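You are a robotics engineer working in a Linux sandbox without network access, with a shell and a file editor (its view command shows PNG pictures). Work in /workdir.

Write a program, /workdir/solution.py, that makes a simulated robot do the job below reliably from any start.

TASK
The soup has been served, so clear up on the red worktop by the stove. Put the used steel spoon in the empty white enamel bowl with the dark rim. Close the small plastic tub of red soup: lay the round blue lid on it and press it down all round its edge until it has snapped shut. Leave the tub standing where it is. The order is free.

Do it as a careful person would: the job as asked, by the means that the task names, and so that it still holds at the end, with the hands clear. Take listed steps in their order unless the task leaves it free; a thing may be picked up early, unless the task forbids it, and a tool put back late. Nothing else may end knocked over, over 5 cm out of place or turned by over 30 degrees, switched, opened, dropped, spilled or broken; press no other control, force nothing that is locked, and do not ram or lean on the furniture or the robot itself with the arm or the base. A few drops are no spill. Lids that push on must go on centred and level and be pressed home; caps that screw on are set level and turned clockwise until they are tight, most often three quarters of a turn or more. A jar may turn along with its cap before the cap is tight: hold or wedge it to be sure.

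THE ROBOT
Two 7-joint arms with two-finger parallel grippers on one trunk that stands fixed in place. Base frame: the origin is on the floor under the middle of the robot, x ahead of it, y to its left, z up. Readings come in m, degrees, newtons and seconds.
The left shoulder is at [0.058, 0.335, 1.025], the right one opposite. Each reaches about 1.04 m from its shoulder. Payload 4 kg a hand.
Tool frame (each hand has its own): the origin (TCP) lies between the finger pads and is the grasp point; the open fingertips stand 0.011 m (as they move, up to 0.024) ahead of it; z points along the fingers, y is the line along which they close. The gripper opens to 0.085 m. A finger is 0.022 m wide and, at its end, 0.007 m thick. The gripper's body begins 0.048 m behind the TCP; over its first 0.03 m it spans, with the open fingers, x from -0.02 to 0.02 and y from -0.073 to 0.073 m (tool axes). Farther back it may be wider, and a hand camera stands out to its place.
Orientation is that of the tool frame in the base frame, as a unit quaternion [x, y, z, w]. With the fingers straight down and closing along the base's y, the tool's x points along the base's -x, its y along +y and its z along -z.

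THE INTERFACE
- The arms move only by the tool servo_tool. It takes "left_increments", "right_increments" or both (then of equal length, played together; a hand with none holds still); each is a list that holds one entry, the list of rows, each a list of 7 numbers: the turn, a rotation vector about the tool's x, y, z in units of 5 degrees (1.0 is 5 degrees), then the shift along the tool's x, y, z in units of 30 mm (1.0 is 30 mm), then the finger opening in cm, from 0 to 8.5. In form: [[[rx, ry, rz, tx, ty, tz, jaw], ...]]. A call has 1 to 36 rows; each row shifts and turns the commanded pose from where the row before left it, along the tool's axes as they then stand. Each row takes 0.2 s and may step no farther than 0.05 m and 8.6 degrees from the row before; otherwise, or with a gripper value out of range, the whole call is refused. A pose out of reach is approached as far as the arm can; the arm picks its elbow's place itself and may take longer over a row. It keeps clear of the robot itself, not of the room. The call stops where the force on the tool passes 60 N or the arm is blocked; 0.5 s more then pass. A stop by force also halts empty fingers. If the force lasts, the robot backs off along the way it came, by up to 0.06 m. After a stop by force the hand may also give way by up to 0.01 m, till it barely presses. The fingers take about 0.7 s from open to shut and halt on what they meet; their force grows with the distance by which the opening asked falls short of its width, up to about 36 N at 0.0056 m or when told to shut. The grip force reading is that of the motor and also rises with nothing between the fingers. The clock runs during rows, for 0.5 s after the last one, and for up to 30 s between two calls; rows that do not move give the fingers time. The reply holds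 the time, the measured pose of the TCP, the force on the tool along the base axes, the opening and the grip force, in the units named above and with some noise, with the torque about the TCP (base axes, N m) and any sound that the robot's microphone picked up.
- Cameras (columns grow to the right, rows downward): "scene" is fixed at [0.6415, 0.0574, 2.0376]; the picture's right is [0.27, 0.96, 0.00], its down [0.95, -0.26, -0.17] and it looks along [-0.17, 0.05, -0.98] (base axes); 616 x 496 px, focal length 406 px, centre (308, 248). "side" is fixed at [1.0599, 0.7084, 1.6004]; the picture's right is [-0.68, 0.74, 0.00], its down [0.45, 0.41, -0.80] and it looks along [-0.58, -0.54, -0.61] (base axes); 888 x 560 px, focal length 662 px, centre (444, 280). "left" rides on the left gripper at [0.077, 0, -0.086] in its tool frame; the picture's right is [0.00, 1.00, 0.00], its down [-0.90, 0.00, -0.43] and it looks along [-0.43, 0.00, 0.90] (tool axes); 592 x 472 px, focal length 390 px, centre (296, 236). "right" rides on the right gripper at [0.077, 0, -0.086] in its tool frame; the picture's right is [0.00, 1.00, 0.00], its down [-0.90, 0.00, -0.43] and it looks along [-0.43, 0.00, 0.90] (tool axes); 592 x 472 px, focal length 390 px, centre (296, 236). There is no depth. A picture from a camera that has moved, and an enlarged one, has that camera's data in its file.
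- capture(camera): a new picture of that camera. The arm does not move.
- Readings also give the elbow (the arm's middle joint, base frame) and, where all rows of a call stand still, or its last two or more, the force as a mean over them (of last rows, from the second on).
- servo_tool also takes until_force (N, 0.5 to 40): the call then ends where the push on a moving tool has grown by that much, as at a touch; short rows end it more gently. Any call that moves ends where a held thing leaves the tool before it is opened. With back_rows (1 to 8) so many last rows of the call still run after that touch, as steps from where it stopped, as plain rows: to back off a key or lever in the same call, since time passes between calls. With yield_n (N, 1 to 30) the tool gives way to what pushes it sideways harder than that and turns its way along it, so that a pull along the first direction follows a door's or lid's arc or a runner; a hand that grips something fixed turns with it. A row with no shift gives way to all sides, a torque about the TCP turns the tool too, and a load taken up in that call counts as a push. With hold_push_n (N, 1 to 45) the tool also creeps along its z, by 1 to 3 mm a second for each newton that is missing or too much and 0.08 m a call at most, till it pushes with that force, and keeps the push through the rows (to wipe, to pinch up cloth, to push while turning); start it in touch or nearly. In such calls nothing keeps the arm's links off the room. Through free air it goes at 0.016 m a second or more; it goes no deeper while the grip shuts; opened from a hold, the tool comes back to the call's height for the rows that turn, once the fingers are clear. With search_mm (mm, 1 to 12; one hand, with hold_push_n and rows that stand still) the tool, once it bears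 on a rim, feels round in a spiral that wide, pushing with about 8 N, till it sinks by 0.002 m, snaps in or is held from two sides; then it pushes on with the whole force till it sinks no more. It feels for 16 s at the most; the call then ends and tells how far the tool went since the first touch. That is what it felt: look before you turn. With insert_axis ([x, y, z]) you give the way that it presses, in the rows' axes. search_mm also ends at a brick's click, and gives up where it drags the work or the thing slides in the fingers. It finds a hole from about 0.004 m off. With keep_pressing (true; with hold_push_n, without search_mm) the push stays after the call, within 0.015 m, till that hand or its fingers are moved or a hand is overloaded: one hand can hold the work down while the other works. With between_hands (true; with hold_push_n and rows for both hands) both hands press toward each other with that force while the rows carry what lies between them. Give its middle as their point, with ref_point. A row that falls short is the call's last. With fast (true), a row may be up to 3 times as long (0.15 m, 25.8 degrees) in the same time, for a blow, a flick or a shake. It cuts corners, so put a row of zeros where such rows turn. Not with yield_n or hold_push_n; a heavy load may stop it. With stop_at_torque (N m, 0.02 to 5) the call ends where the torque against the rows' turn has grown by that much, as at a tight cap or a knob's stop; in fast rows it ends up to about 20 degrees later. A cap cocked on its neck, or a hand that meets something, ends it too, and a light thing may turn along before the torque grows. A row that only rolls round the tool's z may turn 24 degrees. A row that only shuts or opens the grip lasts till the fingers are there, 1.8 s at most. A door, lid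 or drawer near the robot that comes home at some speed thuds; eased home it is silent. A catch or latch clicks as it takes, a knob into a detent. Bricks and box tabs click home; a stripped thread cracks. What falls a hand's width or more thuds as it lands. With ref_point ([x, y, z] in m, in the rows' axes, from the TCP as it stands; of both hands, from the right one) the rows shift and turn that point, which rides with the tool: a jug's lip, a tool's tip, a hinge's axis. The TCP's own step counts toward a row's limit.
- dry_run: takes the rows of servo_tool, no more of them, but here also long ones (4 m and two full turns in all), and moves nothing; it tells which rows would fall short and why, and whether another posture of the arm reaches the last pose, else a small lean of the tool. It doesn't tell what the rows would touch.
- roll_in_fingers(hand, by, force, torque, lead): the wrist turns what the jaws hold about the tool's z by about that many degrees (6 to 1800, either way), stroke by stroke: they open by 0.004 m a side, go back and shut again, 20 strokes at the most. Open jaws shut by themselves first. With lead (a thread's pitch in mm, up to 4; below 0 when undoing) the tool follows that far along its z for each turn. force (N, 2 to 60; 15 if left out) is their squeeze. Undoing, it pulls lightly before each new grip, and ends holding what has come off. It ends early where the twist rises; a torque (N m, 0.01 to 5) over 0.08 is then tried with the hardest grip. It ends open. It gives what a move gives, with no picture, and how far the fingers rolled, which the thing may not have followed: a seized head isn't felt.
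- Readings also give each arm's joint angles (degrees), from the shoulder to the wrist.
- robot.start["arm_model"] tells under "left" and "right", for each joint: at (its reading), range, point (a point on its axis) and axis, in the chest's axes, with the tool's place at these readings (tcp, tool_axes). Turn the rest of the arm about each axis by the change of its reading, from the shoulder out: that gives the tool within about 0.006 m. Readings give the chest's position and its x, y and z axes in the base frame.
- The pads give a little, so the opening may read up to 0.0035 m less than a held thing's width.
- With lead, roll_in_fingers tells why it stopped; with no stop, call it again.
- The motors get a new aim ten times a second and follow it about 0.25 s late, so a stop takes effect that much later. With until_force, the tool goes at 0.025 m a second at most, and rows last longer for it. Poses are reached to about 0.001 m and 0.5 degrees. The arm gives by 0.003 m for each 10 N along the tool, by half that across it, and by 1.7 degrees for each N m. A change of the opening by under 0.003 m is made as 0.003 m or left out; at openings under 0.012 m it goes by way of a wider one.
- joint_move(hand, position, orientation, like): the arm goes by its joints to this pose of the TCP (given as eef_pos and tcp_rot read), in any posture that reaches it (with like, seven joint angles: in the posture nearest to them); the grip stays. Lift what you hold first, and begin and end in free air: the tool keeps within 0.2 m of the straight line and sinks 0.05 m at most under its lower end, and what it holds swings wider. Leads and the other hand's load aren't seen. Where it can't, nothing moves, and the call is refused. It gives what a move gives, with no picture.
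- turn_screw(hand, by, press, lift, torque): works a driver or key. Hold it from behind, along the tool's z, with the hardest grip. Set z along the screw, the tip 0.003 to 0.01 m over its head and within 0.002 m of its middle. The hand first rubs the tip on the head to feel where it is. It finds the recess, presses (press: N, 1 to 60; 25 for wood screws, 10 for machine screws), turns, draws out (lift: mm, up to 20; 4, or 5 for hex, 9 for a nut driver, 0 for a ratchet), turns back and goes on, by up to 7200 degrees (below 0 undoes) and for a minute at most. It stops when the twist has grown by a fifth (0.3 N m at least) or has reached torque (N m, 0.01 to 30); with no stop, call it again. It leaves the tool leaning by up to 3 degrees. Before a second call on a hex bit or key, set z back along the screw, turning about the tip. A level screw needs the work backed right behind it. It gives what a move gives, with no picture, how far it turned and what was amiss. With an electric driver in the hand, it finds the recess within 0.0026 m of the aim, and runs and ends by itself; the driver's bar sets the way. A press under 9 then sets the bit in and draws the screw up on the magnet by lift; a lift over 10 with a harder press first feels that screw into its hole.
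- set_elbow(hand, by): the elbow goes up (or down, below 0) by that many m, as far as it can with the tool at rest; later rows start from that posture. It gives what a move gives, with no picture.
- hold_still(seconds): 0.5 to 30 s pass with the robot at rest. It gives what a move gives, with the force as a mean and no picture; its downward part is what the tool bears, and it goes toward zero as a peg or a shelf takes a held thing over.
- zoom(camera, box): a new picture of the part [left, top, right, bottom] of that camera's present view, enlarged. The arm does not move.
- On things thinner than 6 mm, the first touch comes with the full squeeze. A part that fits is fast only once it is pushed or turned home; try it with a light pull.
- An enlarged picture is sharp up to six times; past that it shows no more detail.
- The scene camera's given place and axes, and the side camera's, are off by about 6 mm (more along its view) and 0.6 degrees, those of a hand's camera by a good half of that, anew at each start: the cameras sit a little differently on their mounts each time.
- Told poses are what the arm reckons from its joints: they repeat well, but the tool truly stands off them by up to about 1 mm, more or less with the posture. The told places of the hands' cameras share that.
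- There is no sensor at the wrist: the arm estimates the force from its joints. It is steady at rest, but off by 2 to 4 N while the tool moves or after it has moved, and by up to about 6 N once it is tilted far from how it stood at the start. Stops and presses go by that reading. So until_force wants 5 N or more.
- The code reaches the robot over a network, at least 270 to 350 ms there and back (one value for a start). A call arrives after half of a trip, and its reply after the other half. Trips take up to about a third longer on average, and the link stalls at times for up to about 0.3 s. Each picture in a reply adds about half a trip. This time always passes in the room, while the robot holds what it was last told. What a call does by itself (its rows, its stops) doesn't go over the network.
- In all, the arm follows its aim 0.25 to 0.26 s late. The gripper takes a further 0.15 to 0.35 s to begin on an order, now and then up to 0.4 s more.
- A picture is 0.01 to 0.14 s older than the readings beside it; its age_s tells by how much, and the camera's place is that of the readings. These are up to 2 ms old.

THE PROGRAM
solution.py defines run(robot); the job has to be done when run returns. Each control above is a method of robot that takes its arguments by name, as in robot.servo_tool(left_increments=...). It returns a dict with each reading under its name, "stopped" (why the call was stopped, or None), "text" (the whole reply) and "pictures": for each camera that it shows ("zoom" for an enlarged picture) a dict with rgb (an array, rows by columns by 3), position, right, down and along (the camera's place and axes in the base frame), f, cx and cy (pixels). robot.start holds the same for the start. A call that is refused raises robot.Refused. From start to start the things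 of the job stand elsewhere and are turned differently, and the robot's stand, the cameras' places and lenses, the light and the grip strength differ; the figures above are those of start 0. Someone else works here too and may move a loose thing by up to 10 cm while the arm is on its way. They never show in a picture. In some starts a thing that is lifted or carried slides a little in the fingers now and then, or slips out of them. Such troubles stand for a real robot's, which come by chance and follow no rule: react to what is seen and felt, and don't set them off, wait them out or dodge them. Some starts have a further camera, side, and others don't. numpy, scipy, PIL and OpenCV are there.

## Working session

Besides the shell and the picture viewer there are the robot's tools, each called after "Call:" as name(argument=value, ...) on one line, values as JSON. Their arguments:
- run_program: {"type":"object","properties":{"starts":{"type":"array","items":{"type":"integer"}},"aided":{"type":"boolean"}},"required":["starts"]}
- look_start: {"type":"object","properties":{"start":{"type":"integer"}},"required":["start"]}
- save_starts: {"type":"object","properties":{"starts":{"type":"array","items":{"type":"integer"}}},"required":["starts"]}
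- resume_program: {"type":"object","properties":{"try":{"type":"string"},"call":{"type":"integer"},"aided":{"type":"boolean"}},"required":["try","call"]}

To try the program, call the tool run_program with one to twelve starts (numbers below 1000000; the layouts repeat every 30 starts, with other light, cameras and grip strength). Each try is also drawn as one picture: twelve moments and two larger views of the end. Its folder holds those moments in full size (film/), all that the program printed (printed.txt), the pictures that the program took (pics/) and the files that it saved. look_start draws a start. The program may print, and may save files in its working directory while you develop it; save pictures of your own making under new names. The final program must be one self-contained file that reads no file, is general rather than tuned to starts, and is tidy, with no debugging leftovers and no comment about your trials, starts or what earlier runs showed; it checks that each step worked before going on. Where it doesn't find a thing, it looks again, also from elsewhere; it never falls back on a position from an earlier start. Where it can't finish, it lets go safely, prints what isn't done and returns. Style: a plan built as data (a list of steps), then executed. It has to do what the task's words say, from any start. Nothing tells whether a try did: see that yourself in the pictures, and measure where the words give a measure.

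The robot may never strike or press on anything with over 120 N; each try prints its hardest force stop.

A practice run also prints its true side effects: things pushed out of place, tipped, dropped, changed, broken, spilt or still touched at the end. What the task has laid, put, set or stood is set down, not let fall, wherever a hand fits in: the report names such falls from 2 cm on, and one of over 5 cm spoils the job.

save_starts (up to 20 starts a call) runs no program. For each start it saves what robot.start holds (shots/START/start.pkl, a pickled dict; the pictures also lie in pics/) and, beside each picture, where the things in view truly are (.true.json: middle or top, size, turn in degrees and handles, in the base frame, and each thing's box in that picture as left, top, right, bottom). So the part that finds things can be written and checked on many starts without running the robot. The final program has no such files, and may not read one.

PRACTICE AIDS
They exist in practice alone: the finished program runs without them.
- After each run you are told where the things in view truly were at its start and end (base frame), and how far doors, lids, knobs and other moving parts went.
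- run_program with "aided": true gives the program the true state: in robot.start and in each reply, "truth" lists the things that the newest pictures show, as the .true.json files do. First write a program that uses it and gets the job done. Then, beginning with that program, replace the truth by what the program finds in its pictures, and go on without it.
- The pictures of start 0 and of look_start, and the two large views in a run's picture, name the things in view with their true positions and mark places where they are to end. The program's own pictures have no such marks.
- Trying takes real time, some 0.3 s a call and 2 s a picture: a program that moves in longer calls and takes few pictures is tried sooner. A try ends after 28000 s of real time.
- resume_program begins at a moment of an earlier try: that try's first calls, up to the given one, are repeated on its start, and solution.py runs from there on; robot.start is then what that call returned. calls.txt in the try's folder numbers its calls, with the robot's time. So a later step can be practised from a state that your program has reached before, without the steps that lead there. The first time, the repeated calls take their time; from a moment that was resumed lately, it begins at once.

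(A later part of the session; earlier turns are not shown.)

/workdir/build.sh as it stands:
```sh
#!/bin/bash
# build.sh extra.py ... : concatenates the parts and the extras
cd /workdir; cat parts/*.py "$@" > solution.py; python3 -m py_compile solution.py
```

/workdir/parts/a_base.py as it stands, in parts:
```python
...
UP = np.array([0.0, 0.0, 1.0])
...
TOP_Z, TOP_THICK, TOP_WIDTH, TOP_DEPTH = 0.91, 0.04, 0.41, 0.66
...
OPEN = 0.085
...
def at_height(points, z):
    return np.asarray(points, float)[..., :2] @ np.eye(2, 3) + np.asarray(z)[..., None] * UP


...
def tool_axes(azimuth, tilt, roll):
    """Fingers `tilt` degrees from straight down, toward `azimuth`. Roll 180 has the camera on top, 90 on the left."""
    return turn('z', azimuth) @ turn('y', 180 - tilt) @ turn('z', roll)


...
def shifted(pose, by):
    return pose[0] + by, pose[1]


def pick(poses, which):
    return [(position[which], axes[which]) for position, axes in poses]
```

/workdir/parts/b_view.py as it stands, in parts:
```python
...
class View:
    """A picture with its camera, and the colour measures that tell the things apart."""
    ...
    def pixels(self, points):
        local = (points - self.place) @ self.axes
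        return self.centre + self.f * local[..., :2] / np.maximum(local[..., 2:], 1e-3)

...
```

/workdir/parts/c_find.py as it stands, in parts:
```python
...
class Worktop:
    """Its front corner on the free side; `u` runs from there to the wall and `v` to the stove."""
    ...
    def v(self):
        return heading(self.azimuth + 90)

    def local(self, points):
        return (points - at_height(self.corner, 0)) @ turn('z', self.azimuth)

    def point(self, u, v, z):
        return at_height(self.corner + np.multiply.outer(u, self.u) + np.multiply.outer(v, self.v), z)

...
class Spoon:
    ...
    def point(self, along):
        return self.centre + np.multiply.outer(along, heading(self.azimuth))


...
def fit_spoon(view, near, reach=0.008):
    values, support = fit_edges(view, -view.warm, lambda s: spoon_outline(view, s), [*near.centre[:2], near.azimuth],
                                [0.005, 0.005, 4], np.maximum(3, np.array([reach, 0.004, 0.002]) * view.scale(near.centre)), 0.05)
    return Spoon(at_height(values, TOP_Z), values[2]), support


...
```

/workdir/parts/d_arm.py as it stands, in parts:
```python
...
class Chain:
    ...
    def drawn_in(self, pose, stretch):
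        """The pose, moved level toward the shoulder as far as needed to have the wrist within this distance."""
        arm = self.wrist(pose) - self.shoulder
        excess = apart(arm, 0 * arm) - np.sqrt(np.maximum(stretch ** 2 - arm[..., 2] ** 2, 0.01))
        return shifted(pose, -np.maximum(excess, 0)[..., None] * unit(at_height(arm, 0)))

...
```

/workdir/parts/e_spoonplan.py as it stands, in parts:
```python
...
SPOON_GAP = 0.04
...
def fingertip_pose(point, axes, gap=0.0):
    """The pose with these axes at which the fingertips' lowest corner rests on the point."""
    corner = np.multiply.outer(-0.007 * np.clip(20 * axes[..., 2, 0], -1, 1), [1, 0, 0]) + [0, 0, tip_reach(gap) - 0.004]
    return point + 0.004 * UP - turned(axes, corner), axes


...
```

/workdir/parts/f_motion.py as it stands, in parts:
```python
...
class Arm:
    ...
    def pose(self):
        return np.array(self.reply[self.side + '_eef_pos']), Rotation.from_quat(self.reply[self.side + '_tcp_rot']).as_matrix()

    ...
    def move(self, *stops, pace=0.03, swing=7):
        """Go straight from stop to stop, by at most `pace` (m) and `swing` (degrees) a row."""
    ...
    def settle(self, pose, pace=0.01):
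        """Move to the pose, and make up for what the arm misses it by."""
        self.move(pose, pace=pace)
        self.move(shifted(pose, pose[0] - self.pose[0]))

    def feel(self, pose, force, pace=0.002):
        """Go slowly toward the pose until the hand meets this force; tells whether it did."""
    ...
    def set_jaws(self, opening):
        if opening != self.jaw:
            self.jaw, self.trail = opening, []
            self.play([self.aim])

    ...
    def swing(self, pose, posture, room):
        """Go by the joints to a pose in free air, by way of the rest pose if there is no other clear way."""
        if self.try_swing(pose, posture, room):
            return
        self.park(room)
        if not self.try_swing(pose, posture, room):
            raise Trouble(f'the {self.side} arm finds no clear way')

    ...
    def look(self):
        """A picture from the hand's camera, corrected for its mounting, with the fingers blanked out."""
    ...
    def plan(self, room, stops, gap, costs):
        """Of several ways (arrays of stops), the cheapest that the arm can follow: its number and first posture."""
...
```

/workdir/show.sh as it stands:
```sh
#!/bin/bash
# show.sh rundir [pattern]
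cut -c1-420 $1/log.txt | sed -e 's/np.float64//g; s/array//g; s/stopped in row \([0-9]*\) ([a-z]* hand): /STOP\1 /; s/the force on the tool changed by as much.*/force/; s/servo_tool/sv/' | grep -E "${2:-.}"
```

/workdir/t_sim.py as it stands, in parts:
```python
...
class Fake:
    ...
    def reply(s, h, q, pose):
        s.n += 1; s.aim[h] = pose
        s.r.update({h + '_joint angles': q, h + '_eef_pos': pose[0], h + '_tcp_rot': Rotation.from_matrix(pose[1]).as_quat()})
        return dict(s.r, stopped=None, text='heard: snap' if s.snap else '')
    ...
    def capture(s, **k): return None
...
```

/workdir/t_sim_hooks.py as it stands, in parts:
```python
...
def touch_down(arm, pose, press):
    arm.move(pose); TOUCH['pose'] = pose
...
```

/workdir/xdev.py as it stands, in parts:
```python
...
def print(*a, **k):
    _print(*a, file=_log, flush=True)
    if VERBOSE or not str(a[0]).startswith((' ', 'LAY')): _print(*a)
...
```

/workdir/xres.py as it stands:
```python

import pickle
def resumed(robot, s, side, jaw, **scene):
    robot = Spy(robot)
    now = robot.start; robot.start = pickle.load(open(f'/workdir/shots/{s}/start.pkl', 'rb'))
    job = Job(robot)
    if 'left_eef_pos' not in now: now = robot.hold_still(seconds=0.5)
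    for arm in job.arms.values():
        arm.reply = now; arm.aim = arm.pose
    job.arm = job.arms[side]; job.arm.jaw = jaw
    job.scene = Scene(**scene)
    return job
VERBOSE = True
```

```bash
cd /workdir && ./show.sh runs/042_start129 | sed -e 's/; bowl.*//' | cut -c1-170 | sed -n 14,50p; cat > t_grasps.py <<'EOF'
import re,glob,sys
for d in sorted(glob.glob(sys.argv[1])):
    try: L=[l for l in open(d+'/log.txt') if re.match(r'  #\d+ servo',l)]
    except: continue
    P=[]
    for l in L:
        m=re.match(r'  #(\d+) servo_tool (\w) t=\d+ (\[.*?\]) F (\[.*?\]) gap ([\d.]+)(?: G ([\d.-]+))? (\[.*?\])(.*)',l)
        P.append((int(m[1]),m[2],eval(m[3]),eval(m[4]),float(m[5]),m[6],m[7],m[8]))
    for i in range(3,len(P)-3):
        if 0.038<P[i-1][4]<0.042 and 0.005<P[i][4]<0.02 and P[i][2][2]<0.945:
            lost=[(k,P[i+k][2][2]) for k in range(1,5) if 'left the tool' in P[i+k][7]]
            a,b,c,e=P[i-3],P[i-2],P[i-1],P[i]
            print(d[5:],e[1],'#%d'%e[0],'z %.4f %.4f %.4f'%(b[2][2],c[2][2],e[2][2]),'dxy %.1f %.1f'%(1000*(e[2][0]-c[2][0]),1000*(e[2][1]-c[2][1])),'Fz %.1f %.1f %.1f %.1f'%(a[3][2],b[3][2],c[3][2],e[3][2]),'gap',e[4],P[i+1][4],P[i+2][4],e[6],'LOST %s'%lost if lost else '')
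EOF
python3 t_grasps.py 'runs/0[34][0-9]_*' | grep -v 042_
```

```text
  #6 joint_move l t=29 [0.5456, 0.1169, 1.1594] F [-1.4, 0.0, 0.0] gap 0.0396 G 0.1 [ 22  26 -12  53  14  94 -51]
  #7 sv l t=31 [0.63, 0.0704, 1.0352] F [-2.3, 0.0, -0.2] gap 0.0396 G 0.0 [ 24  41 -10  51  16  82 -53]
  #8 capture left spoon [0.687, 0.092, 0.914] y20.0 t0 [0.91, 0.919]
    fit_spoon -> (Spoon(centre=([0.6865, 0.0907, 0.91  ]), azimuth=(20.102408848971344)), 0.956)
  #9 sv l t=34 [0.6308, 0.0709, 0.9599] F [0.5, -0.3, 0.5] gap 0.0396 G 0.1 [ 23  43 -12  62  18  70 -56]
  #10 capture left spoon [0.687, 0.092, 0.914] y20.0 t0 [0.91, 0.919]
    fit_spoon -> (Spoon(centre=([0.6872, 0.0911, 0.91  ]), azimuth=(20.146150480408334)), 0.969)
  #11 sv l t=36 [0.6316, 0.0711, 0.9599] F [-0.4, -1.1, 0.3] gap 0.0396 G 0.0 [ 23  43 -12  61  18  70 -56]
  #12 sv l t=38 [0.6325, 0.0716, 0.9464] F [-2.2, 0.7, 0.8] gap 0.0396 G 0.1 [ 23  43 -11  63  18  68 -56]
  #13 sv l t=39 [0.6313, 0.0709, 0.9478] F [-0.8, 0.7, 0.0] gap 0.0396 G 0.1 [ 23  43 -12  63  18  68 -56]
  #14 sv l t=42 [0.6317, 0.0705, 0.9332] F [-0.4, 0.1, 1.3] gap 0.0396 G 0.1 [ 23  44 -11  64  18  66 -57] STOP11 force
  #15 sv l t=42 [0.6317, 0.0704, 0.9332] F [-1.0, 0.5, 4.3] gap 0.04 G 0.2 [ 23  44 -11  64  18  66 -57]
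  #16 sv l t=45 [0.6326, 0.0713, 0.935] F [-1.2, 1.0, 6.9] gap 0.0168 G 22.0 [ 23  44 -11  64  18  66 -57]
  #17 sv l t=46 [0.6321, 0.0709, 0.95] F [-0.8, -0.2, -2.3] gap 0.0168 G 21.8 [ 23  43 -11  63  17  69 -56]
  #18 sv l t=48 [0.6322, 0.071, 0.97] F [-0.6, 0.3, -2.2] gap 0.0168 G 22.5 [ 23  42 -11  60  17  72 -56]
  #19 sv l t=51 [0.6318, 0.0711, 0.9785] F [1.2, 0.1, -1.2] gap 0.0168 G 21.1 [ 23  42 -11  59  16  73 -55]
  #20 hold_still r t=54 [0.3004, -0.4801, 1.2002] F [-2.2, -1.2, -2.2] gap 0.0851 G 0.0 [ 69 -45  35  95  38 104 -24]
  #21 sv l t=59 [0.6328, 0.0711, 0.9378] F [-1.4, 0.9, -0.4] gap 0.0168 G 21.5 [ 23  44 -10  64  17  67 -56]
R -0.062 11 0.003 0.0168 22.0 6.9 0.0168 0 [0.925, 0.934] 0.0168 0 [0.945, 0.954] 0.0168 0 [0.953, 0.963]
  #22 sv l t=60 [0.6329, 0.0716, 0.9379] F [-1.4, 0.9, 0.0] gap 0.0405 G 0.1 [ 23  43 -10  64  17  67 -56]
  #23 sv l t=62 [0.6323, 0.0714, 0.9907] F [-2.2, -1.2, -0.6] gap 0.0405 G 0.0 [ 24  42 -10  58  16  75 -54]
  #24 capture left spoon [0.687, 0.092, 0.914] y20.0 t0 [0.91, 0.919]
    fit_spoon -> (Spoon(centre=([0.6869, 0.0905, 0.91  ]), azimuth=(20.31740304243826)), 1.000)
  #25 sv l t=64 [0.6324, 0.0708, 0.961] F [-1.7, 1.1, 0.3] gap 0.0405 G 0.0 [ 24  42 -10  61  16  70 -55]
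  #26 capture left spoon [0.687, 0.092, 0.914] y20.0 t0 [0.91, 0.919]
    fit_spoon -> (Spoon(centre=([0.687 , 0.0906, 0.91  ]), azimuth=(20.49275541938485)), 0.995)
  #27 sv l t=66 [0.6324, 0.0706, 0.961] F [-1.9, 0.9, 0.0] gap 0.0405 G 0.1 [ 24  42 -10  61  16  70 -56]
  #28 sv l t=67 [0.6323, 0.0705, 0.9476] F [-1.5, 0.8, 0.2] gap 0.0405 G 0.0 [ 24  43 -10  63  16  68 -56]
  #29 sv l t=68 [0.6323, 0.0704, 0.9472] F [-1.4, 0.9, 0.7] gap 0.0405 G 0.1 [ 24  43 -10  63  16  68 -56]
  #30 sv l t=71 [0.6327, 0.0698, 0.9331] F [-2.2, 1.1, 2.0] gap 0.0407 G 0.0 [ 23  44 -11  64  18  67 -58] STOP11 force
  #31 sv l t=72 [0.6327, 0.0696, 0.9331] F [-2.7, 1.3, 5.1] gap 0.0407 G 0.6 [ 23  44 -11  64  18  66 -58]
  #32 sv l t=74 [0.6331, 0.0705, 0.9349] F [-1.1, 2.0, 6.1] gap 0.0163 G 22.0 [ 23  44 -11  64  18  67 -57]
  #33 sv l t=75 [0.6328, 0.0702, 0.9496] F [-0.3, 1.0, -2.5] gap 0.0163 G 21.8 [ 23  43 -11  62  17  69 -57]
  #34 sv l t=77 [0.6325, 0.0703, 0.9699] F [-0.6, 0.3, -0.9] gap 0.0163 G 21.6 [ 23  43 -11  60  17  72 -56]
  #35 sv l t=79 [0.6332, 0.0697, 0.9794] F [-0.1, 0.8, -0.3] gap 0.0163 G 21.3 [ 24  42 -11  58  16  74 -56]
  #36 hold_still r t=83 [0.3004, -0.4801, 1.2002] F [-2.4, -0.6, -2.5] gap 0.0851 G 0.1 [ 69 -45  35  95  38 104 -24]
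  #37 sv l t=86 [0.633, 0.0706, 0.9372] F [-1.5, 0.8, -0.3] gap 0.0161 G 21.8 [ 24  44 -10  63  17  67 -57]
034_start16 l #29 z 0.9353 0.9352 0.9369 dxy 0.4 0.3 Fz 1.2 1.3 5.1 8.1 gap 0.0161 0.0161 0.0161 [  9  58 -37  45  10  92 112] 
034_start21 r #16 z 0.9345 0.9344 0.9362 dxy 0.3 0.0 Fz 1.7 1.2 3.7 6.1 gap 0.0168 0.0168 0.0165 [ 30  57 -15  38  18  77 -32] 
034_start3 l #15 z 0.9346 0.9346 0.9362 dxy 0.9 0.7 Fz 2.3 2.8 6.4 10.6 gap 0.0158 0.0158 0.0158 [ 13  57 -35  45   8  90 106] 
034_start4 l #15 z 0.9324 0.9324 0.9341 dxy 0.2 -0.9 Fz 1.9 1.6 4.4 6.7 gap 0.0171 0.0171 0.0171 [  10   46   -5   57    4   77 -114] 
037_start21 r #16 z 0.9343 0.9343 0.9363 dxy 0.1 0.2 Fz 1.8 0.9 3.6 7.1 gap 0.0168 0.0168 0.0 [ 29  56 -16  39  19  76 -32] LOST [(2, 1.0354)]
037_start21 r #35 z 0.9347 0.9347 0.9361 dxy 1.0 -0.6 Fz 0.9 -0.4 2.0 5.8 gap 0.0168 0.0168 0.0168 [ 28  49 -16  54  19  69 -35] 
037_start3 l #15 z 0.9346 0.9346 0.9363 dxy 0.7 1.0 Fz 3.2 4.0 7.4 10.9 gap 0.0158 0.0158 0.0158 [ 13  57 -36  46   9  89 106] 
037_start4 l #15 z 0.9326 0.9326 0.9342 dxy 0.5 -0.8 Fz 1.6 2.1 5.3 8.5 gap 0.0171 0.0171 0.0168 [  10   46   -4   57    3   76 -114] 
037_start7 r #30 z 0.9302 0.9301 0.9310 dxy 0.2 -1.2 Fz 1.3 2.2 4.6 5.4 gap 0.0164 0.0164 0.0164 [ 46  42  23 100  26 -17 -38] 
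040_start120 l #29 z 0.9341 0.9340 0.9356 dxy -0.3 0.5 Fz 1.8 1.8 4.5 6.9 gap 0.016 0.016 0.016 [ 14  61   4  29 -26  88  88] 
040_start121 r #17 z 0.9343 0.9343 0.9358 dxy -0.9 1.2 Fz 0.4 2.6 4.9 6.2 gap 0.0163 0.0163 0.0163 [ 27  58 -29  48  22  46   5] LOST [(3, 1.0846)]
040_start121 r #39 z 0.9342 0.9342 0.9358 dxy 0.6 -0.3 Fz 1.7 2.2 3.9 4.4 gap 0.0163 0.0163 0.0163 [ 24  60 -28  43  18  49  10] 
040_start122 r #29 z 0.9349 0.9348 0.9363 dxy -0.7 0.9 Fz 0.5 2.9 5.2 6.9 gap 0.0163 0.0163 0.0163 [  9  57 -37  53   9  51  42] 
040_start125 l #29 z 0.9350 0.9350 0.9368 dxy 0.5 -1.9 Fz 2.0 2.8 5.0 6.2 gap 0.0163 0.0163 0.0163 [18 50  1 54  0 54  0] 
040_start126 l #15 z 0.9343 0.9343 0.9360 dxy 0.8 0.7 Fz 0.1 -0.4 2.6 6.2 gap 0.0168 0.0105 0.0 [ 17  44   3  61   0  63 -12] LOST [(2, 0.9518)]
040_start126 l #33 z 0.9341 0.9340 0.9360 dxy 0.4 1.4 Fz 0.2 0.6 3.5 5.4 gap 0.0168 0.0168 0.0168 [ 18  44   4  62   0  63 -12] LOST [(3, 1.0916)]
040_start126 l #52 z 0.9349 0.9349 0.9369 dxy 1.1 0.4 Fz 0.5 2.0 4.4 4.6 gap 0.0168 0.0168 0.0164 [14 46 -2 61  0 51  2] 
040_start128 l #29 z 0.9339 0.9338 0.9358 dxy 0.6 0.6 Fz 1.2 0.3 4.3 7.4 gap 0.0164 0.0164 0.0164 [ 10  56 -34  44  19  91 121] 
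040_start129 r #16 z 0.9351 0.9351 0.9368 dxy 1.4 -0.8 Fz -2.0 -1.8 0.9 2.7 gap 0.0163 0.0 0.0 [ 30  44 -16  66  24  51 -32] LOST [(1, 0.9502)]
040_start129 r #34 z 0.9321 0.9320 0.9329 dxy 0.4 -0.5 Fz -2.4 -1.6 2.1 4.3 gap 0.0163 0.0099 0.0 [ 80  50  61 108  45 -22 -84] LOST [(2, 0.9469)]
040_start129 r #53 z 0.9320 0.9320 0.9331 dxy 1.0 -1.0 Fz -2.7 -2.0 1.4 2.8 gap 0.0163 0.0163 0.0 [ 79  50  60 108  45 -22 -83] LOST [(2, 1.0415)]
040_start129 r #72 z 0.9350 0.9350 0.9367 dxy -0.2 1.9 Fz -2.0 -1.5 1.3 4.2 gap 0.0168 0.0168 0.0 [ 29  41 -16  74  23  46 -29] LOST [(2, 1.0542)]
040_start129 r #91 z 0.9349 0.9349 0.9370 dxy -0.5 2.5 Fz -4.2 -3.0 0.0 3.6 gap 0.0168 0.0 0.0 [ 28  38 -17  79  23  44 -29] LOST [(1, 0.9508)]
040_start129 r #109 z 0.9351 0.9350 0.9366 dxy 0.6 0.6 Fz -3.5 -3.7 -0.7 1.9 gap 0.0163 0.0163 0.0 [ 28  38 -17  79  23  44 -30] LOST [(2, 1.0234)]
040_start130 r #30 z 0.9349 0.9349 0.9368 dxy 1.4 -1.4 Fz -0.5 -0.8 1.1 4.8 gap 0.0163 0.0163 0.0163 [ 24  50 -21  55  21  55 -11] 
040_start131 l #15 z 0.9350 0.9349 0.9365 dxy 0.9 -1.1 Fz 2.9 3.1 5.6 6.8 gap 0.016 0.016 0.016 [ 21  54 -10  51  42  66 -80] 
040_start132 l #28 z 0.9342 0.9342 0.9362 dxy -0.6 -1.2 Fz 0.4 2.2 4.9 6.8 gap 0.0168 0.0168 0.0168 [ 18  54 -13  44   4  74  37] 
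041_start129 r #29 z 0.9331 0.9330 0.9348 dxy 0.8 -0.6 Fz -2.2 -1.1 1.4 3.1 gap 0.0177 0.0177 0.0 [ 29  66 -17  16  16  96 -22] LOST [(2, 0.9735)]
```

```bash
cd /workdir && ls shots/9/start.pkl && cat > x8.py <<'EOF'

CASES = [(-0.062, 22, 0.003), (-0.062, 22, 0.003), (-0.062, 22, 0.008), (-0.062, 22, 0.008), (-0.04, 22, 0.003), (-0.04, 22, 0.003), (-0.015, 22, 0.003), (-0.015, 22, 0.003),(-0.062, 33, 0.003), (-0.062, 22, 0.003), (-0.062, 22, 0.008), (-0.04, 22, 0.008), (-0.015, 22, 0.008)]
def run(robot):
    job = resumed(robot, 129, 'right', SPOON_GAP, spoon=Spoon(np.array([0.6875, 0.0905, 0.91]), 20.0)); robot = job.robot
    arm = job.arm
    def truth():
        r = robot.r.capture(camera='right'); t = [t for t in r['truth'] if t['name'] == 'spoon']
        return t[0] if t else dict(tilt=None, foot_top_z=None)
    for along, lean, press in CASES:
        spoon = job.scene.spoon
        out = []
        try:
            for k in range(1):
                t = truth()
                if t['tilt'] is not None: spoon = Spoon(at_height(t['centre'], TOP_Z), t['yaw'])
                spoon = job.scene.spoon = fit_spoon(arm.look(), spoon)[0]
                grasp = fingertip_pose(spoon.point(along), tool_axes(spoon.azimuth, lean, 180))
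                arm.move(shifted(grasp, 0.025 * UP), pace=0.015)
            arm.settle(shifted(grasp, 0.012 * UP))
            touch_down(arm, grasp, press); arm.set_jaws(0.0); out = [arm.gap, arm.reply['right_grip_force'], arm.reply['right_force'][2], round(arm.pose[0][2] - grasp[0][2], 4), np.degrees(Rotation.from_matrix(grasp[1].T @ arm.pose[1]).as_rotvec()).round(1)]
            arm.look()
            arm.move(shifted(grasp, 0.015 * UP), pace=0.008); t = truth(); out += [arm.gap, t['tilt'], t['foot_top_z']]
            arm.move(shifted(grasp, 0.035 * UP), pace=0.02); t = truth(); out += [arm.gap, t['tilt'], t['foot_top_z']]
            arm.move(shifted(grasp, 0.015 * UP), shifted(grasp, 0.045 * UP), shifted(grasp, 0.015 * UP), shifted(grasp, 0.045 * UP), pace=0.03); robot.hold_still(seconds=3); t = truth(); out += [arm.gap, t['tilt'], t['foot_top_z']]
            arm.feel(shifted(grasp, 0.002 * UP), 6, pace=0.004)
        except Trouble as e: out.append(str(e)[22:80])
        print('R', along, lean, press, *out)
        try: arm.set_jaws(SPOON_GAP); arm.move((at_height(arm.aim[0], 0.99), arm.aim[1]))
        except Trouble as e: print(e)
VERBOSE = False
EOF
./build.sh xdev.py xres.py x8.py
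```

```text
shots/9/start.pkl
```

Call:
save_starts(starts=[129])

```text
shots/129: start.pkl, pics/000_scene.true.json, pics/000_right.true.json, pics/000_left.true.json, pics/000_side.true.json
```

Call:
resume_program(try="runs/040_start129", call=13, aided=true)

```text
start 129: the program ran to its end; ended at 351 s after 228 calls; force stops 0; side effects: none; picture: runs/044_start129/film.png
truly, at the start (base frame, m): spoon middle [0.687, 0.092, 0.914], turned 20.0 degrees; enamel bowl middle [0.877, -0.052, 0.953], turned 89.0 degrees; soup tub middle [0.731, -0.181, 0.945], turned 39.0 degrees; soup tub lid middle [0.631, -0.094, 0.915], turned -135.0 degrees
truly, at the end (base frame, m): spoon middle [0.654, 0.063, 0.914], turned 30.0 degrees; enamel bowl middle [0.877, -0.052, 0.953], turned 89.0 degrees; soup tub middle [0.731, -0.181, 0.945], turned 39.0 degrees; soup tub lid middle [0.631, -0.094, 0.915], turned -135.0 degrees; stove-side top drawer middle [0.761, -0.05, 0.768], slid to 0.0 (shut 0.0, open 0.41); front right burner knob middle [0.764, 0.339, 0.824], turned to 0.0 degrees (shut 0.0, open 170.0); stove-side second drawer middle [0.76, -0.049, 0.602], slid to 0.0 (shut 0.0, open 0.41); back right burner knob middle [0.831, 0.406, 0.824], turned to 0.0 degrees (shut 0.0, open 170.0)
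truly, parts that move: stove-side top drawer slides from 0 (shut) to 410 (open) mm: 0 at the start, 0 to 0 on the way, 0 at the end; front right burner knob turns from 0 (shut) to 170 (open) degrees: 0 at the start, 0 to 0 on the way, 0 at the end; back right burner knob turns from 0 (shut) to 170 (open) degrees: 0 at the start, 0 to 0 on the way, 0 at the end; stove-side second drawer slides from 0 (shut) to 410 (open) mm: 0 at the start, 0 to 0 on the way, 0 at the end
R -0.062 22 0.003 0.0163 21.6 2.5 0.0015 [ 0.2 -0.1 -0.2] : stopped in row 3 (right hand): the held thing left the t
R -0.062 22 0.003 0.0163 21.6 3.3 0.0015 [0.2 0.2 0. ] 0.0099 0 [0.91, 0.919] : stopped in row 1 (right hand): the held thing left the t
R -0.062 22 0.008 0.0163 21.6 9.8 0.0015 [0.1 0.8 0.1] 0.0163 0 [0.923, 0.933] 0.0163 0 [0.943, 0.953] 0.0163 0 [0.952, 0.962]
R -0.062 22 0.008 0.0163 21.6 6.7 0.0016 [ 0.3  0.5 -0.3] 0.0163 0 [0.924, 0.934] 0.0163 0 [0.943, 0.953] 0.0163 0 [0.951, 0.961]
R -0.04 22 0.003 0.0145 21.4 3.5 0.0018 [-0.1  0.6  0.2] : stopped in row 3 (right hand): the held thing left the t
R -0.04 22 0.003 0.0145 22.0 4.7 0.0016 [0.1 0.2 0.1] 0.014 6 [0.911, 0.937] 0.014 6 [0.931, 0.957] 0.012 0 [0.91, 0.919] : stopped in row 1 (right hand): the held thing left the t
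R -0.015 22 0.003 0.0115 21.9 1.8 0.0017 [-0.1  0.4  0.2] 0.0115 0 [0.923, 0.932] 0.0115 0 [0.943, 0.953] 0.0115 0 [0.953, 0.962]
R -0.015 22 0.003 0.0115 21.5 3.6 0.0017 [ 0.   0.5 -0.1] 0.0115 0 [0.923, 0.932] 0.0115 0 [0.944, 0.953] 0.0115 0 [0.953, 0.963]
R -0.062 33 0.003 0.0163 21.9 2.3 0.0019 [ 0.1  0.4 -0. ] 0.0163 0 [0.923, 0.933] 0.0163 0 [0.943, 0.952] 0.0163 0 [0.952, 0.962]
R -0.062 22 0.003 0.0163 21.3 2.6 0.0015 [0.  0.2 0.1] 0.0163 0 [0.923, 0.933] 0.0163 0 [0.943, 0.953] 0.0163 0 [0.953, 0.962]
R -0.062 22 0.008 0.0163 21.5 -3.0 0.0015 [ 0.2  0.7 -0.2] 0.0163 1 [0.922, 0.933] 0.0163 1 [0.942, 0.952] 0.0163 1 [0.952, 0.963]
R -0.04 22 0.008 0.014 22.0 7.3 0.0014 [-0.1  0.9  0.2] 0.014 0 [0.922, 0.932] 0.014 0 [0.942, 0.953] 0.014 7 [0.934, 0.966]
R -0.015 22 0.008 0.0115 21.7 8.5 0.0014 [-0.1  0.8  0.1] 0.0115 0 [0.923, 0.933] 0.0115 0 [0.943, 0.953] 0.0115 0 [0.953, 0.963]
```

```bash
cd /workdir && ls runs | tail -3 && python3 - <<'EOF'
s=open('x8.py').read()
a=s.index('CASES'); b=s.index('def run')
s=s[:a]+"CASES = [(-0.062, 22, p) for _ in range(10) for p in (0.008, 0.003, 0.013)]\n"+s[b:]
s=s.replace("            arm.look()\n","")
s=s.replace("arm.move(shifted(grasp, 0.015 * UP), pace=0.008); t = truth(); out += [arm.gap, t['tilt'], t['foot_top_z']]","arm.move(shifted(grasp, 0.015 * UP), pace=0.008); out += [arm.gap]")
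s=s.replace("            arm.move(shifted(grasp, 0.035 * UP), pace=0.02); t = truth(); out += [arm.gap, t['tilt'], t['foot_top_z']]\n","")
s=s.replace("robot.hold_still(seconds=3); ","")
open('x8.py','w').write(s)
EOF
cat x8.py; ./build.sh xdev.py xres.py x8.py
```

```text
041_start129
042_start129
044_start129

CASES = [(-0.062, 22, p) for _ in range(10) for p in (0.008, 0.003, 0.013)]
def run(robot):
    job = resumed(robot, 129, 'right', SPOON_GAP, spoon=Spoon(np.array([0.6875, 0.0905, 0.91]), 20.0)); robot = job.robot
    arm = job.arm
    def truth():
        r = robot.r.capture(camera='right'); t = [t for t in r['truth'] if t['name'] == 'spoon']
        return t[0] if t else dict(tilt=None, foot_top_z=None)
    for along, lean, press in CASES:
        spoon = job.scene.spoon
        out = []
        try:
            for k in range(1):
                t = truth()
                if t['tilt'] is not None: spoon = Spoon(at_height(t['centre'], TOP_Z), t['yaw'])
                spoon = job.scene.spoon = fit_spoon(arm.look(), spoon)[0]
                grasp = fingertip_pose(spoon.point(along), tool_axes(spoon.azimuth, lean, 180))
                arm.move(shifted(grasp, 0.025 * UP), pace=0.015)
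            arm.settle(shifted(grasp, 0.012 * UP))
            touch_down(arm, grasp, press); arm.set_jaws(0.0); out = [arm.gap, arm.reply['right_grip_force'], arm.reply['right_force'][2], round(arm.pose[0][2] - grasp[0][2], 4), np.degrees(Rotation.from_matrix(grasp[1].T @ arm.pose[1]).as_rotvec()).round(1)]
            arm.move(shifted(grasp, 0.015 * UP), pace=0.008); out += [arm.gap]
            arm.move(shifted(grasp, 0.015 * UP), shifted(grasp, 0.045 * UP), shifted(grasp, 0.015 * UP), shifted(grasp, 0.045 * UP), pace=0.03); t = truth(); out += [arm.gap, t['tilt'], t['foot_top_z']]
            arm.feel(shifted(grasp, 0.002 * UP), 6, pace=0.004)
        except Trouble as e: out.append(str(e)[22:80])
        print('R', along, lean, press, *out)
        try: arm.set_jaws(SPOON_GAP); arm.move((at_height(arm.aim[0], 0.99), arm.aim[1]))
        except Trouble as e: print(e)
VERBOSE = False
```

Call:
resume_program(try="runs/040_start129", call=13, aided=true)

```text
start 129: the program ran to its end; ended at 613 s after 405 calls; force stops 0; side effects: none; picture: runs/045_start129/film.png
truly, at the start (base frame, m): spoon middle [0.687, 0.092, 0.914], turned 20.0 degrees; enamel bowl middle [0.877, -0.052, 0.953], turned 89.0 degrees; soup tub middle [0.731, -0.181, 0.945], turned 39.0 degrees; soup tub lid middle [0.631, -0.094, 0.915], turned -135.0 degrees
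truly, at the end (base frame, m): spoon middle [0.612, 0.016, 0.914], turned 41.0 degrees; enamel bowl middle [0.877, -0.052, 0.953], turned 89.0 degrees; soup tub middle [0.731, -0.181, 0.945], turned 39.0 degrees; soup tub lid middle [0.631, -0.094, 0.915], turned -135.0 degrees; stove-side top drawer middle [0.761, -0.05, 0.768], slid to 0.0 (shut 0.0, open 0.41); stove-side second drawer middle [0.76, -0.049, 0.602], slid to 0.0 (shut 0.0, open 0.41); sugar shaker middle [0.875, -0.345, 0.977], turned -135.0 degrees; front right burner knob middle [0.764, 0.339, 0.824], turned to 0.0 degrees (shut 0.0, open 170.0); shaker cap middle [0.875, -0.345, 1.04], turned -135.0 degrees
truly, parts that move: stove-side top drawer slides from 0 (shut) to 410 (open) mm: 0 at the start, 0 to 0 on the way, 0 at the end; front right burner knob turns from 0 (shut) to 170 (open) degrees: 0 at the start, 0 to 0 on the way, 0 at the end; stove-side second drawer slides from 0 (shut) to 410 (open) mm: 0 at the start, 0 to 0 on the way, 0 at the end; back right burner knob turns from 0 (shut) to 170 (open) degrees: 0 at the start, 0 to 0 on the way, 0 at the end
0.5 -0.1] 0.0163 0.0163 0 [0.954, 0.963]
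R -0.062 22 0.013 0.0163 21.6 14.7 0.0015 [0.1 1.2 0.2] 0.0163 0.0163 0 [0.954, 0.964]
R -0.062 22 0.008 0.0163 21.6 8.7 0.0014 [0.  0.6 0.1] 0.0163 0.0163 0 [0.954, 0.963]
R -0.062 22 0.003 0.0168 21.7 3.7 0.0017 [-0.1  0.1  0.3] 0.0168 0.0168 0 [0.954, 0.964]
R -0.062 22 0.013 0.0163 22.0 12.9 0.0016 [0.  0.7 0.3] 0.0163 : stopped in row 4 (right hand): the held thing left the t
R -0.062 22 0.008 0.0163 22.0 8.4 0.0014 [ 0.2  0.6 -0. ] 0.0163 0.0168 0 [0.91, 0.919] : stopped in row 1 (right hand): the held thing left the t
R -0.062 22 0.003 0.0168 21.9 2.5 0.0015 [ 0.1  0.1 -0. ] 0.0168 0.0168 0 [0.954, 0.963]
R -0.062 22 0.013 0.0163 21.8 14.7 0.0016 [0.  0.7 0. ] : stopped in row 4 (right hand): the held thing left the t
R -0.062 22 0.008 0.0163 22.1 7.4 0.0013 [-0.   0.4  0.2] 0.0163 0.0163 0 [0.954, 0.963]
R -0.062 22 0.003 0.0168 22.4 5.0 0.0015 [-0.   0.3  0.1] 0.0168 : stopped in row 4 (right hand): the held thing left the t
R -0.062 22 0.013 0.0163 22.1 15.5 0.0013 [-0.1  0.9  0.1] 0.0163 0.0163 7 [0.935, 0.966]
R -0.062 22 0.008 0.0168 21.7 9.5 0.0015 [-0.   0.6  0.2] 0.0168 0.0168 0 [0.954, 0.963]
R -0.062 22 0.003 0.0168 21.8 5.0 0.0017 [ 0.1  0.3 -0.2] 0.0168 0.0168 0 [0.954, 0.963]
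R -0.062 22 0.013 0.0163 22.3 -3.1 0.0015 [-0.1  0.5  0.2] 0.0163 0.0163 0 [0.953, 0.963]
R -0.062 22 0.008 0.0163 22.3 9.7 0.0015 [0.1 0.6 0. ] 0.0163 0.0163 3 [0.946, 0.964]
R -0.062 22 0.003 0.0168 21.6 2.7 0.0014 [-0.   0.2  0. ] 0.0168 : stopped in row 4 (right hand): the held thing left the t
R -0.062 22 0.013 0.0168 21.8 17.5 0.0014 [-0.  -0.   0.1] : stopped in row 4 (right hand): the held thing left the t
R -0.062 22 0.008 0.0163 21.3 10.3 0.0015 [-0.1  0.6  0.2] 0.0163 0.0163 0 [0.953, 0.963]
R -0.062 22 0.003 0.0163 21.8 2.9 0.0016 [-0.   0.6  0.1] 0.0163 0.0163 0 [0.952, 0.961]
R -0.062 22 0.013 0.0163 21.5 15.7 0.0017 [-0.   0.7 -0.1] : stopped in row 4 (right hand): the held thing left the t
R -0.062 22 0.008 0.0163 21.7 -1.6 0.0014 [0.  0.4 0. ] 0.0163 0.0163 1 [0.953, 0.963]
R -0.062 22 0.003 0.0163 21.5 3.3 0.0015 [-0.1  0.2  0.2] 0.0163 0.0163 0 [0.954, 0.963]
R -0.062 22 0.013 0.0163 22.1 17.3 0.0016 [0.  0.8 0. ] 0.0163 0.0163 0 [0.953, 0.963]
R -0.062 22 0.008 0.0163 21.9 9.3 0.0014 [-0.1  0.8  0.1] 0.0163 0.0163 0 [0.953, 0.963]
R -0.062 22 0.003 0.0168 21.6 4.1 0.0014 [0.1 0.4 0.1] 0.0163 0.0161 7 [0.935, 0.967]
R -0.062 22 0.013 0.0168 22.4 19.5 0.0015 [-0.2  0.9  0.2] 0.0168 0.0168 0 [0.954, 0.963]
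```

```bash
cd /workdir && grep '^R' runs/045_start129/log.txt | cut -c1-130 | awk '{p=$4; n[p]++; if ($0 ~ /held thing/) l[p]++; print} END {for (p in n) print p, n[p], l[p]}' | (head -6; echo ...; tail -3)
```

```text
R -0.062 22 0.008 0.0163 21.7 9.6 0.0013 [ 0.   0.4 -0. ] 0.0163 0.0163 0 [0.954, 0.963]
R -0.062 22 0.003 0.0163 22.0 1.3 0.0016 [ 0.1  0.1 -0. ] 0.0163 0.0163 0 [0.954, 0.963]
R -0.062 22 0.013 0.0163 21.3 14.9 0.0017 [0.1 0.6 0. ] 0.0163 0.0163 0 [0.953, 0.963]
R -0.062 22 0.008 0.0168 21.8 -2.2 0.0018 [ 0.   0.1 -0. ] 0.0168 0.0168 0 [0.951, 0.96]
R -0.062 22 0.003 0.0163 21.6 3.5 0.0017 [ 0.1  0.5 -0.1] 0.0163 0.0163 0 [0.954, 0.963]
R -0.062 22 0.013 0.0163 21.6 14.7 0.0015 [0.1 1.2 0.2] 0.0163 0.0163 0 [0.954, 0.964]
...
```

```bash
cd /workdir && python3 - <<'EOF'
s=open('x8.py').read()
a=s.index('CASES'); b=s.index('def run')
s=s[:a]+"CASES = [(a, 33, 0.004) for _ in range(14) for a in (-0.015, -0.062, 0.005)]\n"+s[b:]
s=s.replace("arm.move(shifted(grasp, 0.015 * UP), shifted(grasp, 0.045 * UP), shifted(grasp, 0.015 * UP), shifted(grasp, 0.045 * UP), pace=0.03); t = truth()",
 "arm.move(arm.chain.drawn_in(shifted(grasp, 0.11 * UP), 0.7), pace=0.02); arm.move(shifted(home, 0.02 * UP), pace=0.02); t = truth()")
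s=s.replace("arm.feel(shifted(grasp, 0.002 * UP), 6, pace=0.004)","arm.feel(shifted(home, 0.002 * UP), 6, pace=0.004)")
s=s.replace("            arm.settle(shifted(grasp, 0.012 * UP))\n","            arm.settle(shifted(grasp, 0.012 * UP)); home = fingertip_pose(Spoon(np.array([0.675, 0.085, 0.91]), 20.0).point(along), tool_axes(20.0, lean, 180))\n")
s=s.replace(", round(arm.pose[0][2] - grasp[0][2], 4), np.degrees(Rotation.from_matrix(grasp[1].T @ arm.pose[1]).as_rotvec()).round(1)]","]")
s=s.replace("out.append(str(e)[22:80])","out += [str(e)[22:80], round(arm.pose[0][2], 3)]")
open('x8.py','w').write(s)
EOF
./build.sh xdev.py xres.py x8.py
```

```text
(no output)
```

Call:
resume_program(try="runs/040_start129", call=13, aided=true)

```text
start 129: the program ran to its end; ended at 860 s after 588 calls; force stops 0; side effects: none; picture: runs/046_start129/film.png
truly, at the start (base frame, m): spoon middle [0.687, 0.092, 0.914], turned 20.0 degrees; enamel bowl middle [0.877, -0.052, 0.953], turned 89.0 degrees; soup tub middle [0.731, -0.181, 0.945], turned 39.0 degrees; soup tub lid middle [0.631, -0.094, 0.915], turned -135.0 degrees
truly, at the end (base frame, m): spoon middle [0.662, 0.081, 0.914], turned 19.0 degrees; enamel bowl middle [0.877, -0.052, 0.953], turned 89.0 degrees; soup tub middle [0.731, -0.181, 0.945], turned 39.0 degrees; soup tub lid middle [0.631, -0.094, 0.915], turned -135.0 degrees; stove-side top drawer middle [0.761, -0.05, 0.768], slid to 0.0 (shut 0.0, open 0.41); front right burner knob middle [0.764, 0.339, 0.824], turned to 0.0 degrees (shut 0.0, open 170.0); back right burner knob middle [0.831, 0.406, 0.824], turned to 0.0 degrees (shut 0.0, open 170.0); stove-side second drawer middle [0.76, -0.049, 0.602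], slid to 0.0 (shut 0.0, open 0.41)
truly, parts that move: stove-side top drawer slides from 0 (shut) to 410 (open) mm: 0 at the start, 0 to 0 on the way, 0 at the end; front right burner knob turns from 0 (shut) to 170 (open) degrees: 0 at the start, 0 to 0 on the way, 0 at the end; stove-side second drawer slides from 0 (shut) to 410 (open) mm: 0 at the start, 0 to 0 on the way, 0 at the end; back right burner knob turns from 0 (shut) to 170 (open) degrees: 0 at the start, 0 to 0 on the way, 0 at the end
2 [0.923, 0.94]
R -0.062 33 0.004 0.0163 21.3 3.1 0.0163 : stopped in row 5 (right hand): the held thing left the t 1.044
R 0.005 33 0.004 0.0092 21.7 4.3 0.0092 : stopped in row 4 (right hand): the held thing left the t 1.007
R -0.015 33 0.004 0.0115 22.0 2.1 0.0115 0.0115 0 [0.928, 0.937]
R -0.062 33 0.004 0.0163 21.5 3.7 0.0163 : stopped in row 5 (right hand): the held thing left the t 1.026
R 0.005 33 0.004 0.0097 21.8 3.1 0.0097 0.0097 0 [0.928, 0.938]
R -0.015 33 0.004 0.0115 22.0 3.6 0.0115 0.0115 0 [0.927, 0.937]
R -0.062 33 0.004 0.0163 22.0 4.1 0.0163 0.0163 1 [0.926, 0.937]
R 0.005 33 0.004 0.0097 21.4 3.8 0.0097 0.0097 0 [0.928, 0.937]
R -0.015 33 0.004 0.0115 21.9 3.4 0.0115 : stopped in row 5 (right hand): the held thing left the t 1.044
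R -0.062 33 0.004 0.0168 22.2 5.0 0.0168 0.0168 0 [0.927, 0.937]
R 0.005 33 0.004 0.0097 21.7 4.2 0.0097 0.0087 3 [0.923, 0.94]
R -0.015 33 0.004 0.0115 21.7 4.1 0.0115 0.0115 0 [0.928, 0.937]
R -0.062 33 0.004 0.0163 22.4 2.3 0.0163 0.0163 0 [0.927, 0.936]
R 0.005 33 0.004 0.0097 21.7 3.5 0.0097 0.0092 3 [0.923, 0.94]
R -0.015 33 0.004 0.0115 21.4 4.7 0.0115 : stopped in row 4 (right hand): the held thing left the t 1.022
R -0.062 33 0.004 0.0163 21.4 3.8 0.0163 0.0163 0 [0.927, 0.937]
R 0.005 33 0.004 0.0097 21.5 0.4 0.0097 0.0097 0 [0.927, 0.936]
R -0.015 33 0.004 0.0115 21.9 2.7 0.0115 0.0113 2 [0.923, 0.939]
R -0.062 33 0.004 0.0163 21.8 5.0 0.0163 0.0163 0 [0.927, 0.937]
R 0.005 33 0.004 0.0097 21.7 4.4 0.0097 : stopped in row 4 (right hand): the held thing left the t 1.017
R -0.015 33 0.004 0.0115 21.8 3.6 0.0115 0.0115 0 [0.928, 0.938]
R -0.062 33 0.004 0.0163 22.6 3.8 : stopped in row 3 (right hand): the held thing left the t 0.949
R 0.005 33 0.004 0.0097 21.9 2.8 0.0097 0.006 0 [0.91, 0.919] : stopped in row 1 (right hand): the held thing left the t 0.951
R -0.015 33 0.004 0.0115 22.1 3.8 0.0115 0.0113 5 [0.918, 0.942]
R -0.062 33 0.004 0.0163 21.7 4.8 0.0163 0.0163 0 [0.927, 0.936]
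R 0.005 33 0.004 0.0097 21.8 4.2 0.0097 0.0097 0 [0.928, 0.937]
R -0.015 33 0.004 0.0115 21.8 2.6 0.0115 0.0115 0 [0.927, 0.937]
R -0.062 33 0.004 0.0163 21.7 2.9 : stopped in row 3 (right hand): the held thing left the t 0.95
R 0.005 33 0.004 0.0097 21.6 1.8 0.0097 0.0097 0 [0.928, 0.937]
R -0.015 33 0.004 0.0115 22.0 3.4 0.0115 0.0115 0 [0.927, 0.937]
R -0.062 33 0.004 0.0163 21.4 4.8 0.0163 0.0163 0 [0.927, 0.937]
R 0.005 33 0.004 0.0097 21.5 4.0 0.0092 : stopped in row 5 (right hand): the held thing left the t 1.026
```

```bash
cd /workdir && d=$(ls -d runs/*_start129 | tail -1); echo $d; grep '^R' $d/log.txt | sed -e 's/: stopped in//; s/(right hand): the held thing left the t/LOST/' | cut -c1-120 | sort -s -k2,2
```

```text
runs/046_start129
R -0.015 33 0.004 0.0115 21.6 4.4 0.0115  row 5 LOST 1.035
R -0.015 33 0.004 0.0115 21.6 1.5 0.0115 0.0113 3 [0.922, 0.939]
R -0.015 33 0.004 0.0115 19.9 2.9 0.0115  row 5 LOST 1.044
R -0.015 33 0.004 0.0115 22.5 2.2 0.0115 0.0113 2 [0.923, 0.94]
R -0.015 33 0.004 0.0115 22.0 2.1 0.0115 0.0115 0 [0.928, 0.937]
R -0.015 33 0.004 0.0115 22.0 3.6 0.0115 0.0115 0 [0.927, 0.937]
R -0.015 33 0.004 0.0115 21.9 3.4 0.0115  row 5 LOST 1.044
R -0.015 33 0.004 0.0115 21.7 4.1 0.0115 0.0115 0 [0.928, 0.937]
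R -0.015 33 0.004 0.0115 21.4 4.7 0.0115  row 4 LOST 1.022
R -0.015 33 0.004 0.0115 21.9 2.7 0.0115 0.0113 2 [0.923, 0.939]
R -0.015 33 0.004 0.0115 21.8 3.6 0.0115 0.0115 0 [0.928, 0.938]
R -0.015 33 0.004 0.0115 22.1 3.8 0.0115 0.0113 5 [0.918, 0.942]
R -0.015 33 0.004 0.0115 21.8 2.6 0.0115 0.0115 0 [0.927, 0.937]
R -0.015 33 0.004 0.0115 22.0 3.4 0.0115 0.0115 0 [0.927, 0.937]
R -0.062 33 0.004 0.0163 21.3 3.5 0.0163  row 4 LOST 1.007
R -0.062 33 0.004 0.0163 21.1 3.1 0.0163 0.0163 3 [0.921, 0.938]
R -0.062 33 0.004 0.0163 21.4 4.3 0.0163 0.0163 0 [0.927, 0.936]
R -0.062 33 0.004 0.0163 21.3 3.1 0.0163  row 5 LOST 1.044
R -0.062 33 0.004 0.0163 21.5 3.7 0.0163  row 5 LOST 1.026
R -0.062 33 0.004 0.0163 22.0 4.1 0.0163 0.0163 1 [0.926, 0.937]
R -0.062 33 0.004 0.0168 22.2 5.0 0.0168 0.0168 0 [0.927, 0.937]
R -0.062 33 0.004 0.0163 22.4 2.3 0.0163 0.0163 0 [0.927, 0.936]
R -0.062 33 0.004 0.0163 21.4 3.8 0.0163 0.0163 0 [0.927, 0.937]
R -0.062 33 0.004 0.0163 21.8 5.0 0.0163 0.0163 0 [0.927, 0.937]
R -0.062 33 0.004 0.0163 22.6 3.8  row 3 LOST 0.949
R -0.062 33 0.004 0.0163 21.7 4.8 0.0163 0.0163 0 [0.927, 0.936]
R -0.062 33 0.004 0.0163 21.7 2.9  row 3 LOST 0.95
R -0.062 33 0.004 0.0163 21.4 4.8 0.0163 0.0163 0 [0.927, 0.937]
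R 0.005 33 0.004 0.0092 22.0 3.4 0.0092 0.0092 0 [0.928, 0.937]
R 0.005 33 0.004 0.0092 21.9 2.0  row 3 LOST 0.949
R 0.005 33 0.004 0.0097 21.5 3.5 0.0097 0.0097 0 [0.927, 0.936]
R 0.005 33 0.004 0.0092 21.7 4.3 0.0092  row 4 LOST 1.007
R 0.005 33 0.004 0.0097 21.8 3.1 0.0097 0.0097 0 [0.928, 0.938]
R 0.005 33 0.004 0.0097 21.4 3.8 0.0097 0.0097 0 [0.928, 0.937]
R 0.005 33 0.004 0.0097 21.7 4.2 0.0097 0.0087 3 [0.923, 0.94]
R 0.005 33 0.004 0.0097 21.7 3.5 0.0097 0.0092 3 [0.923, 0.94]
R 0.005 33 0.004 0.0097 21.5 0.4 0.0097 0.0097 0 [0.927, 0.936]
R 0.005 33 0.004 0.0097 21.7 4.4 0.0097  row 4 LOST 1.017
R 0.005 33 0.004 0.0097 21.9 2.8 0.0097 0.006 0 [0.91, 0.919]  row 1 LOST 0.951
R 0.005 33 0.004 0.0097 21.8 4.2 0.0097 0.0097 0 [0.928, 0.937]
R 0.005 33 0.004 0.0097 21.6 1.8 0.0097 0.0097 0 [0.928, 0.937]
R 0.005 33 0.004 0.0097 21.5 4.0 0.0092  row 5 LOST 1.026
```

```bash
cd /workdir && cat > x9.py <<'EOF'

def run(robot):
    job = resumed(robot, 129, 'right', SPOON_GAP, spoon=Spoon(np.array([0.6875, 0.0905, 0.91]), 20.0), top=Worktop(np.array([0.4639, -0.0533, 0.91]), -45.0)); robot = job.robot
    arm, left, spoon = job.arm, job.arms['left'], job.scene.spoon
    left.jaw = OPEN
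    axes = tool_axes(-65, 65, 180)
    cam = np.array([0.6, 0.3, 0.965])
    pose = cam - axes @ [0.077, 0, -0.086], axes
    print(job.scene.top.local(pose[0]))
    axes = tool_axes(-55, 75, 90)
    pose = np.array([0.54, 0.2, 0.935]), axes
    stops = pick([(pose[0] + [-0.05, 0.05, 0.2], axes), pose], None)
    room = job.scene.room()
    _, posture = left.plan(room, stops, 0.03, np.zeros(1))
    left.swing(pick(stops, 0)[0], posture, room); left.move(pose); left.set_jaws(OPEN)
    def shot():
        robot.capture(camera='left'); v = View(robot.capture(camera='left')['pictures']['left'])
        p = v.pixels(spoon.point(np.array([-0.09, 0.09]))); c = p.mean(0); h = np.abs(p[0] - p[1]).max() / 2 + 15
        robot.zoom(camera='left', box=[int(max(c[0] - h * 0.6, 0)), int(max(c[1] - h, 0)), int(min(c[0] + h * 0.6, 591)), int(min(c[1] + h, 471))])
    shot()
    grasp = fingertip_pose(spoon.point(-0.062), tool_axes(spoon.azimuth, 22, 180))
    touch_down(arm, grasp, 0.004); arm.set_jaws(0.0)
    shot()
    arm.move(shifted(grasp, 0.012 * UP), pace=0.004)
    shot()
EOF
./build.sh xdev.py xres.py x9.py
```

```text
(no output)
```

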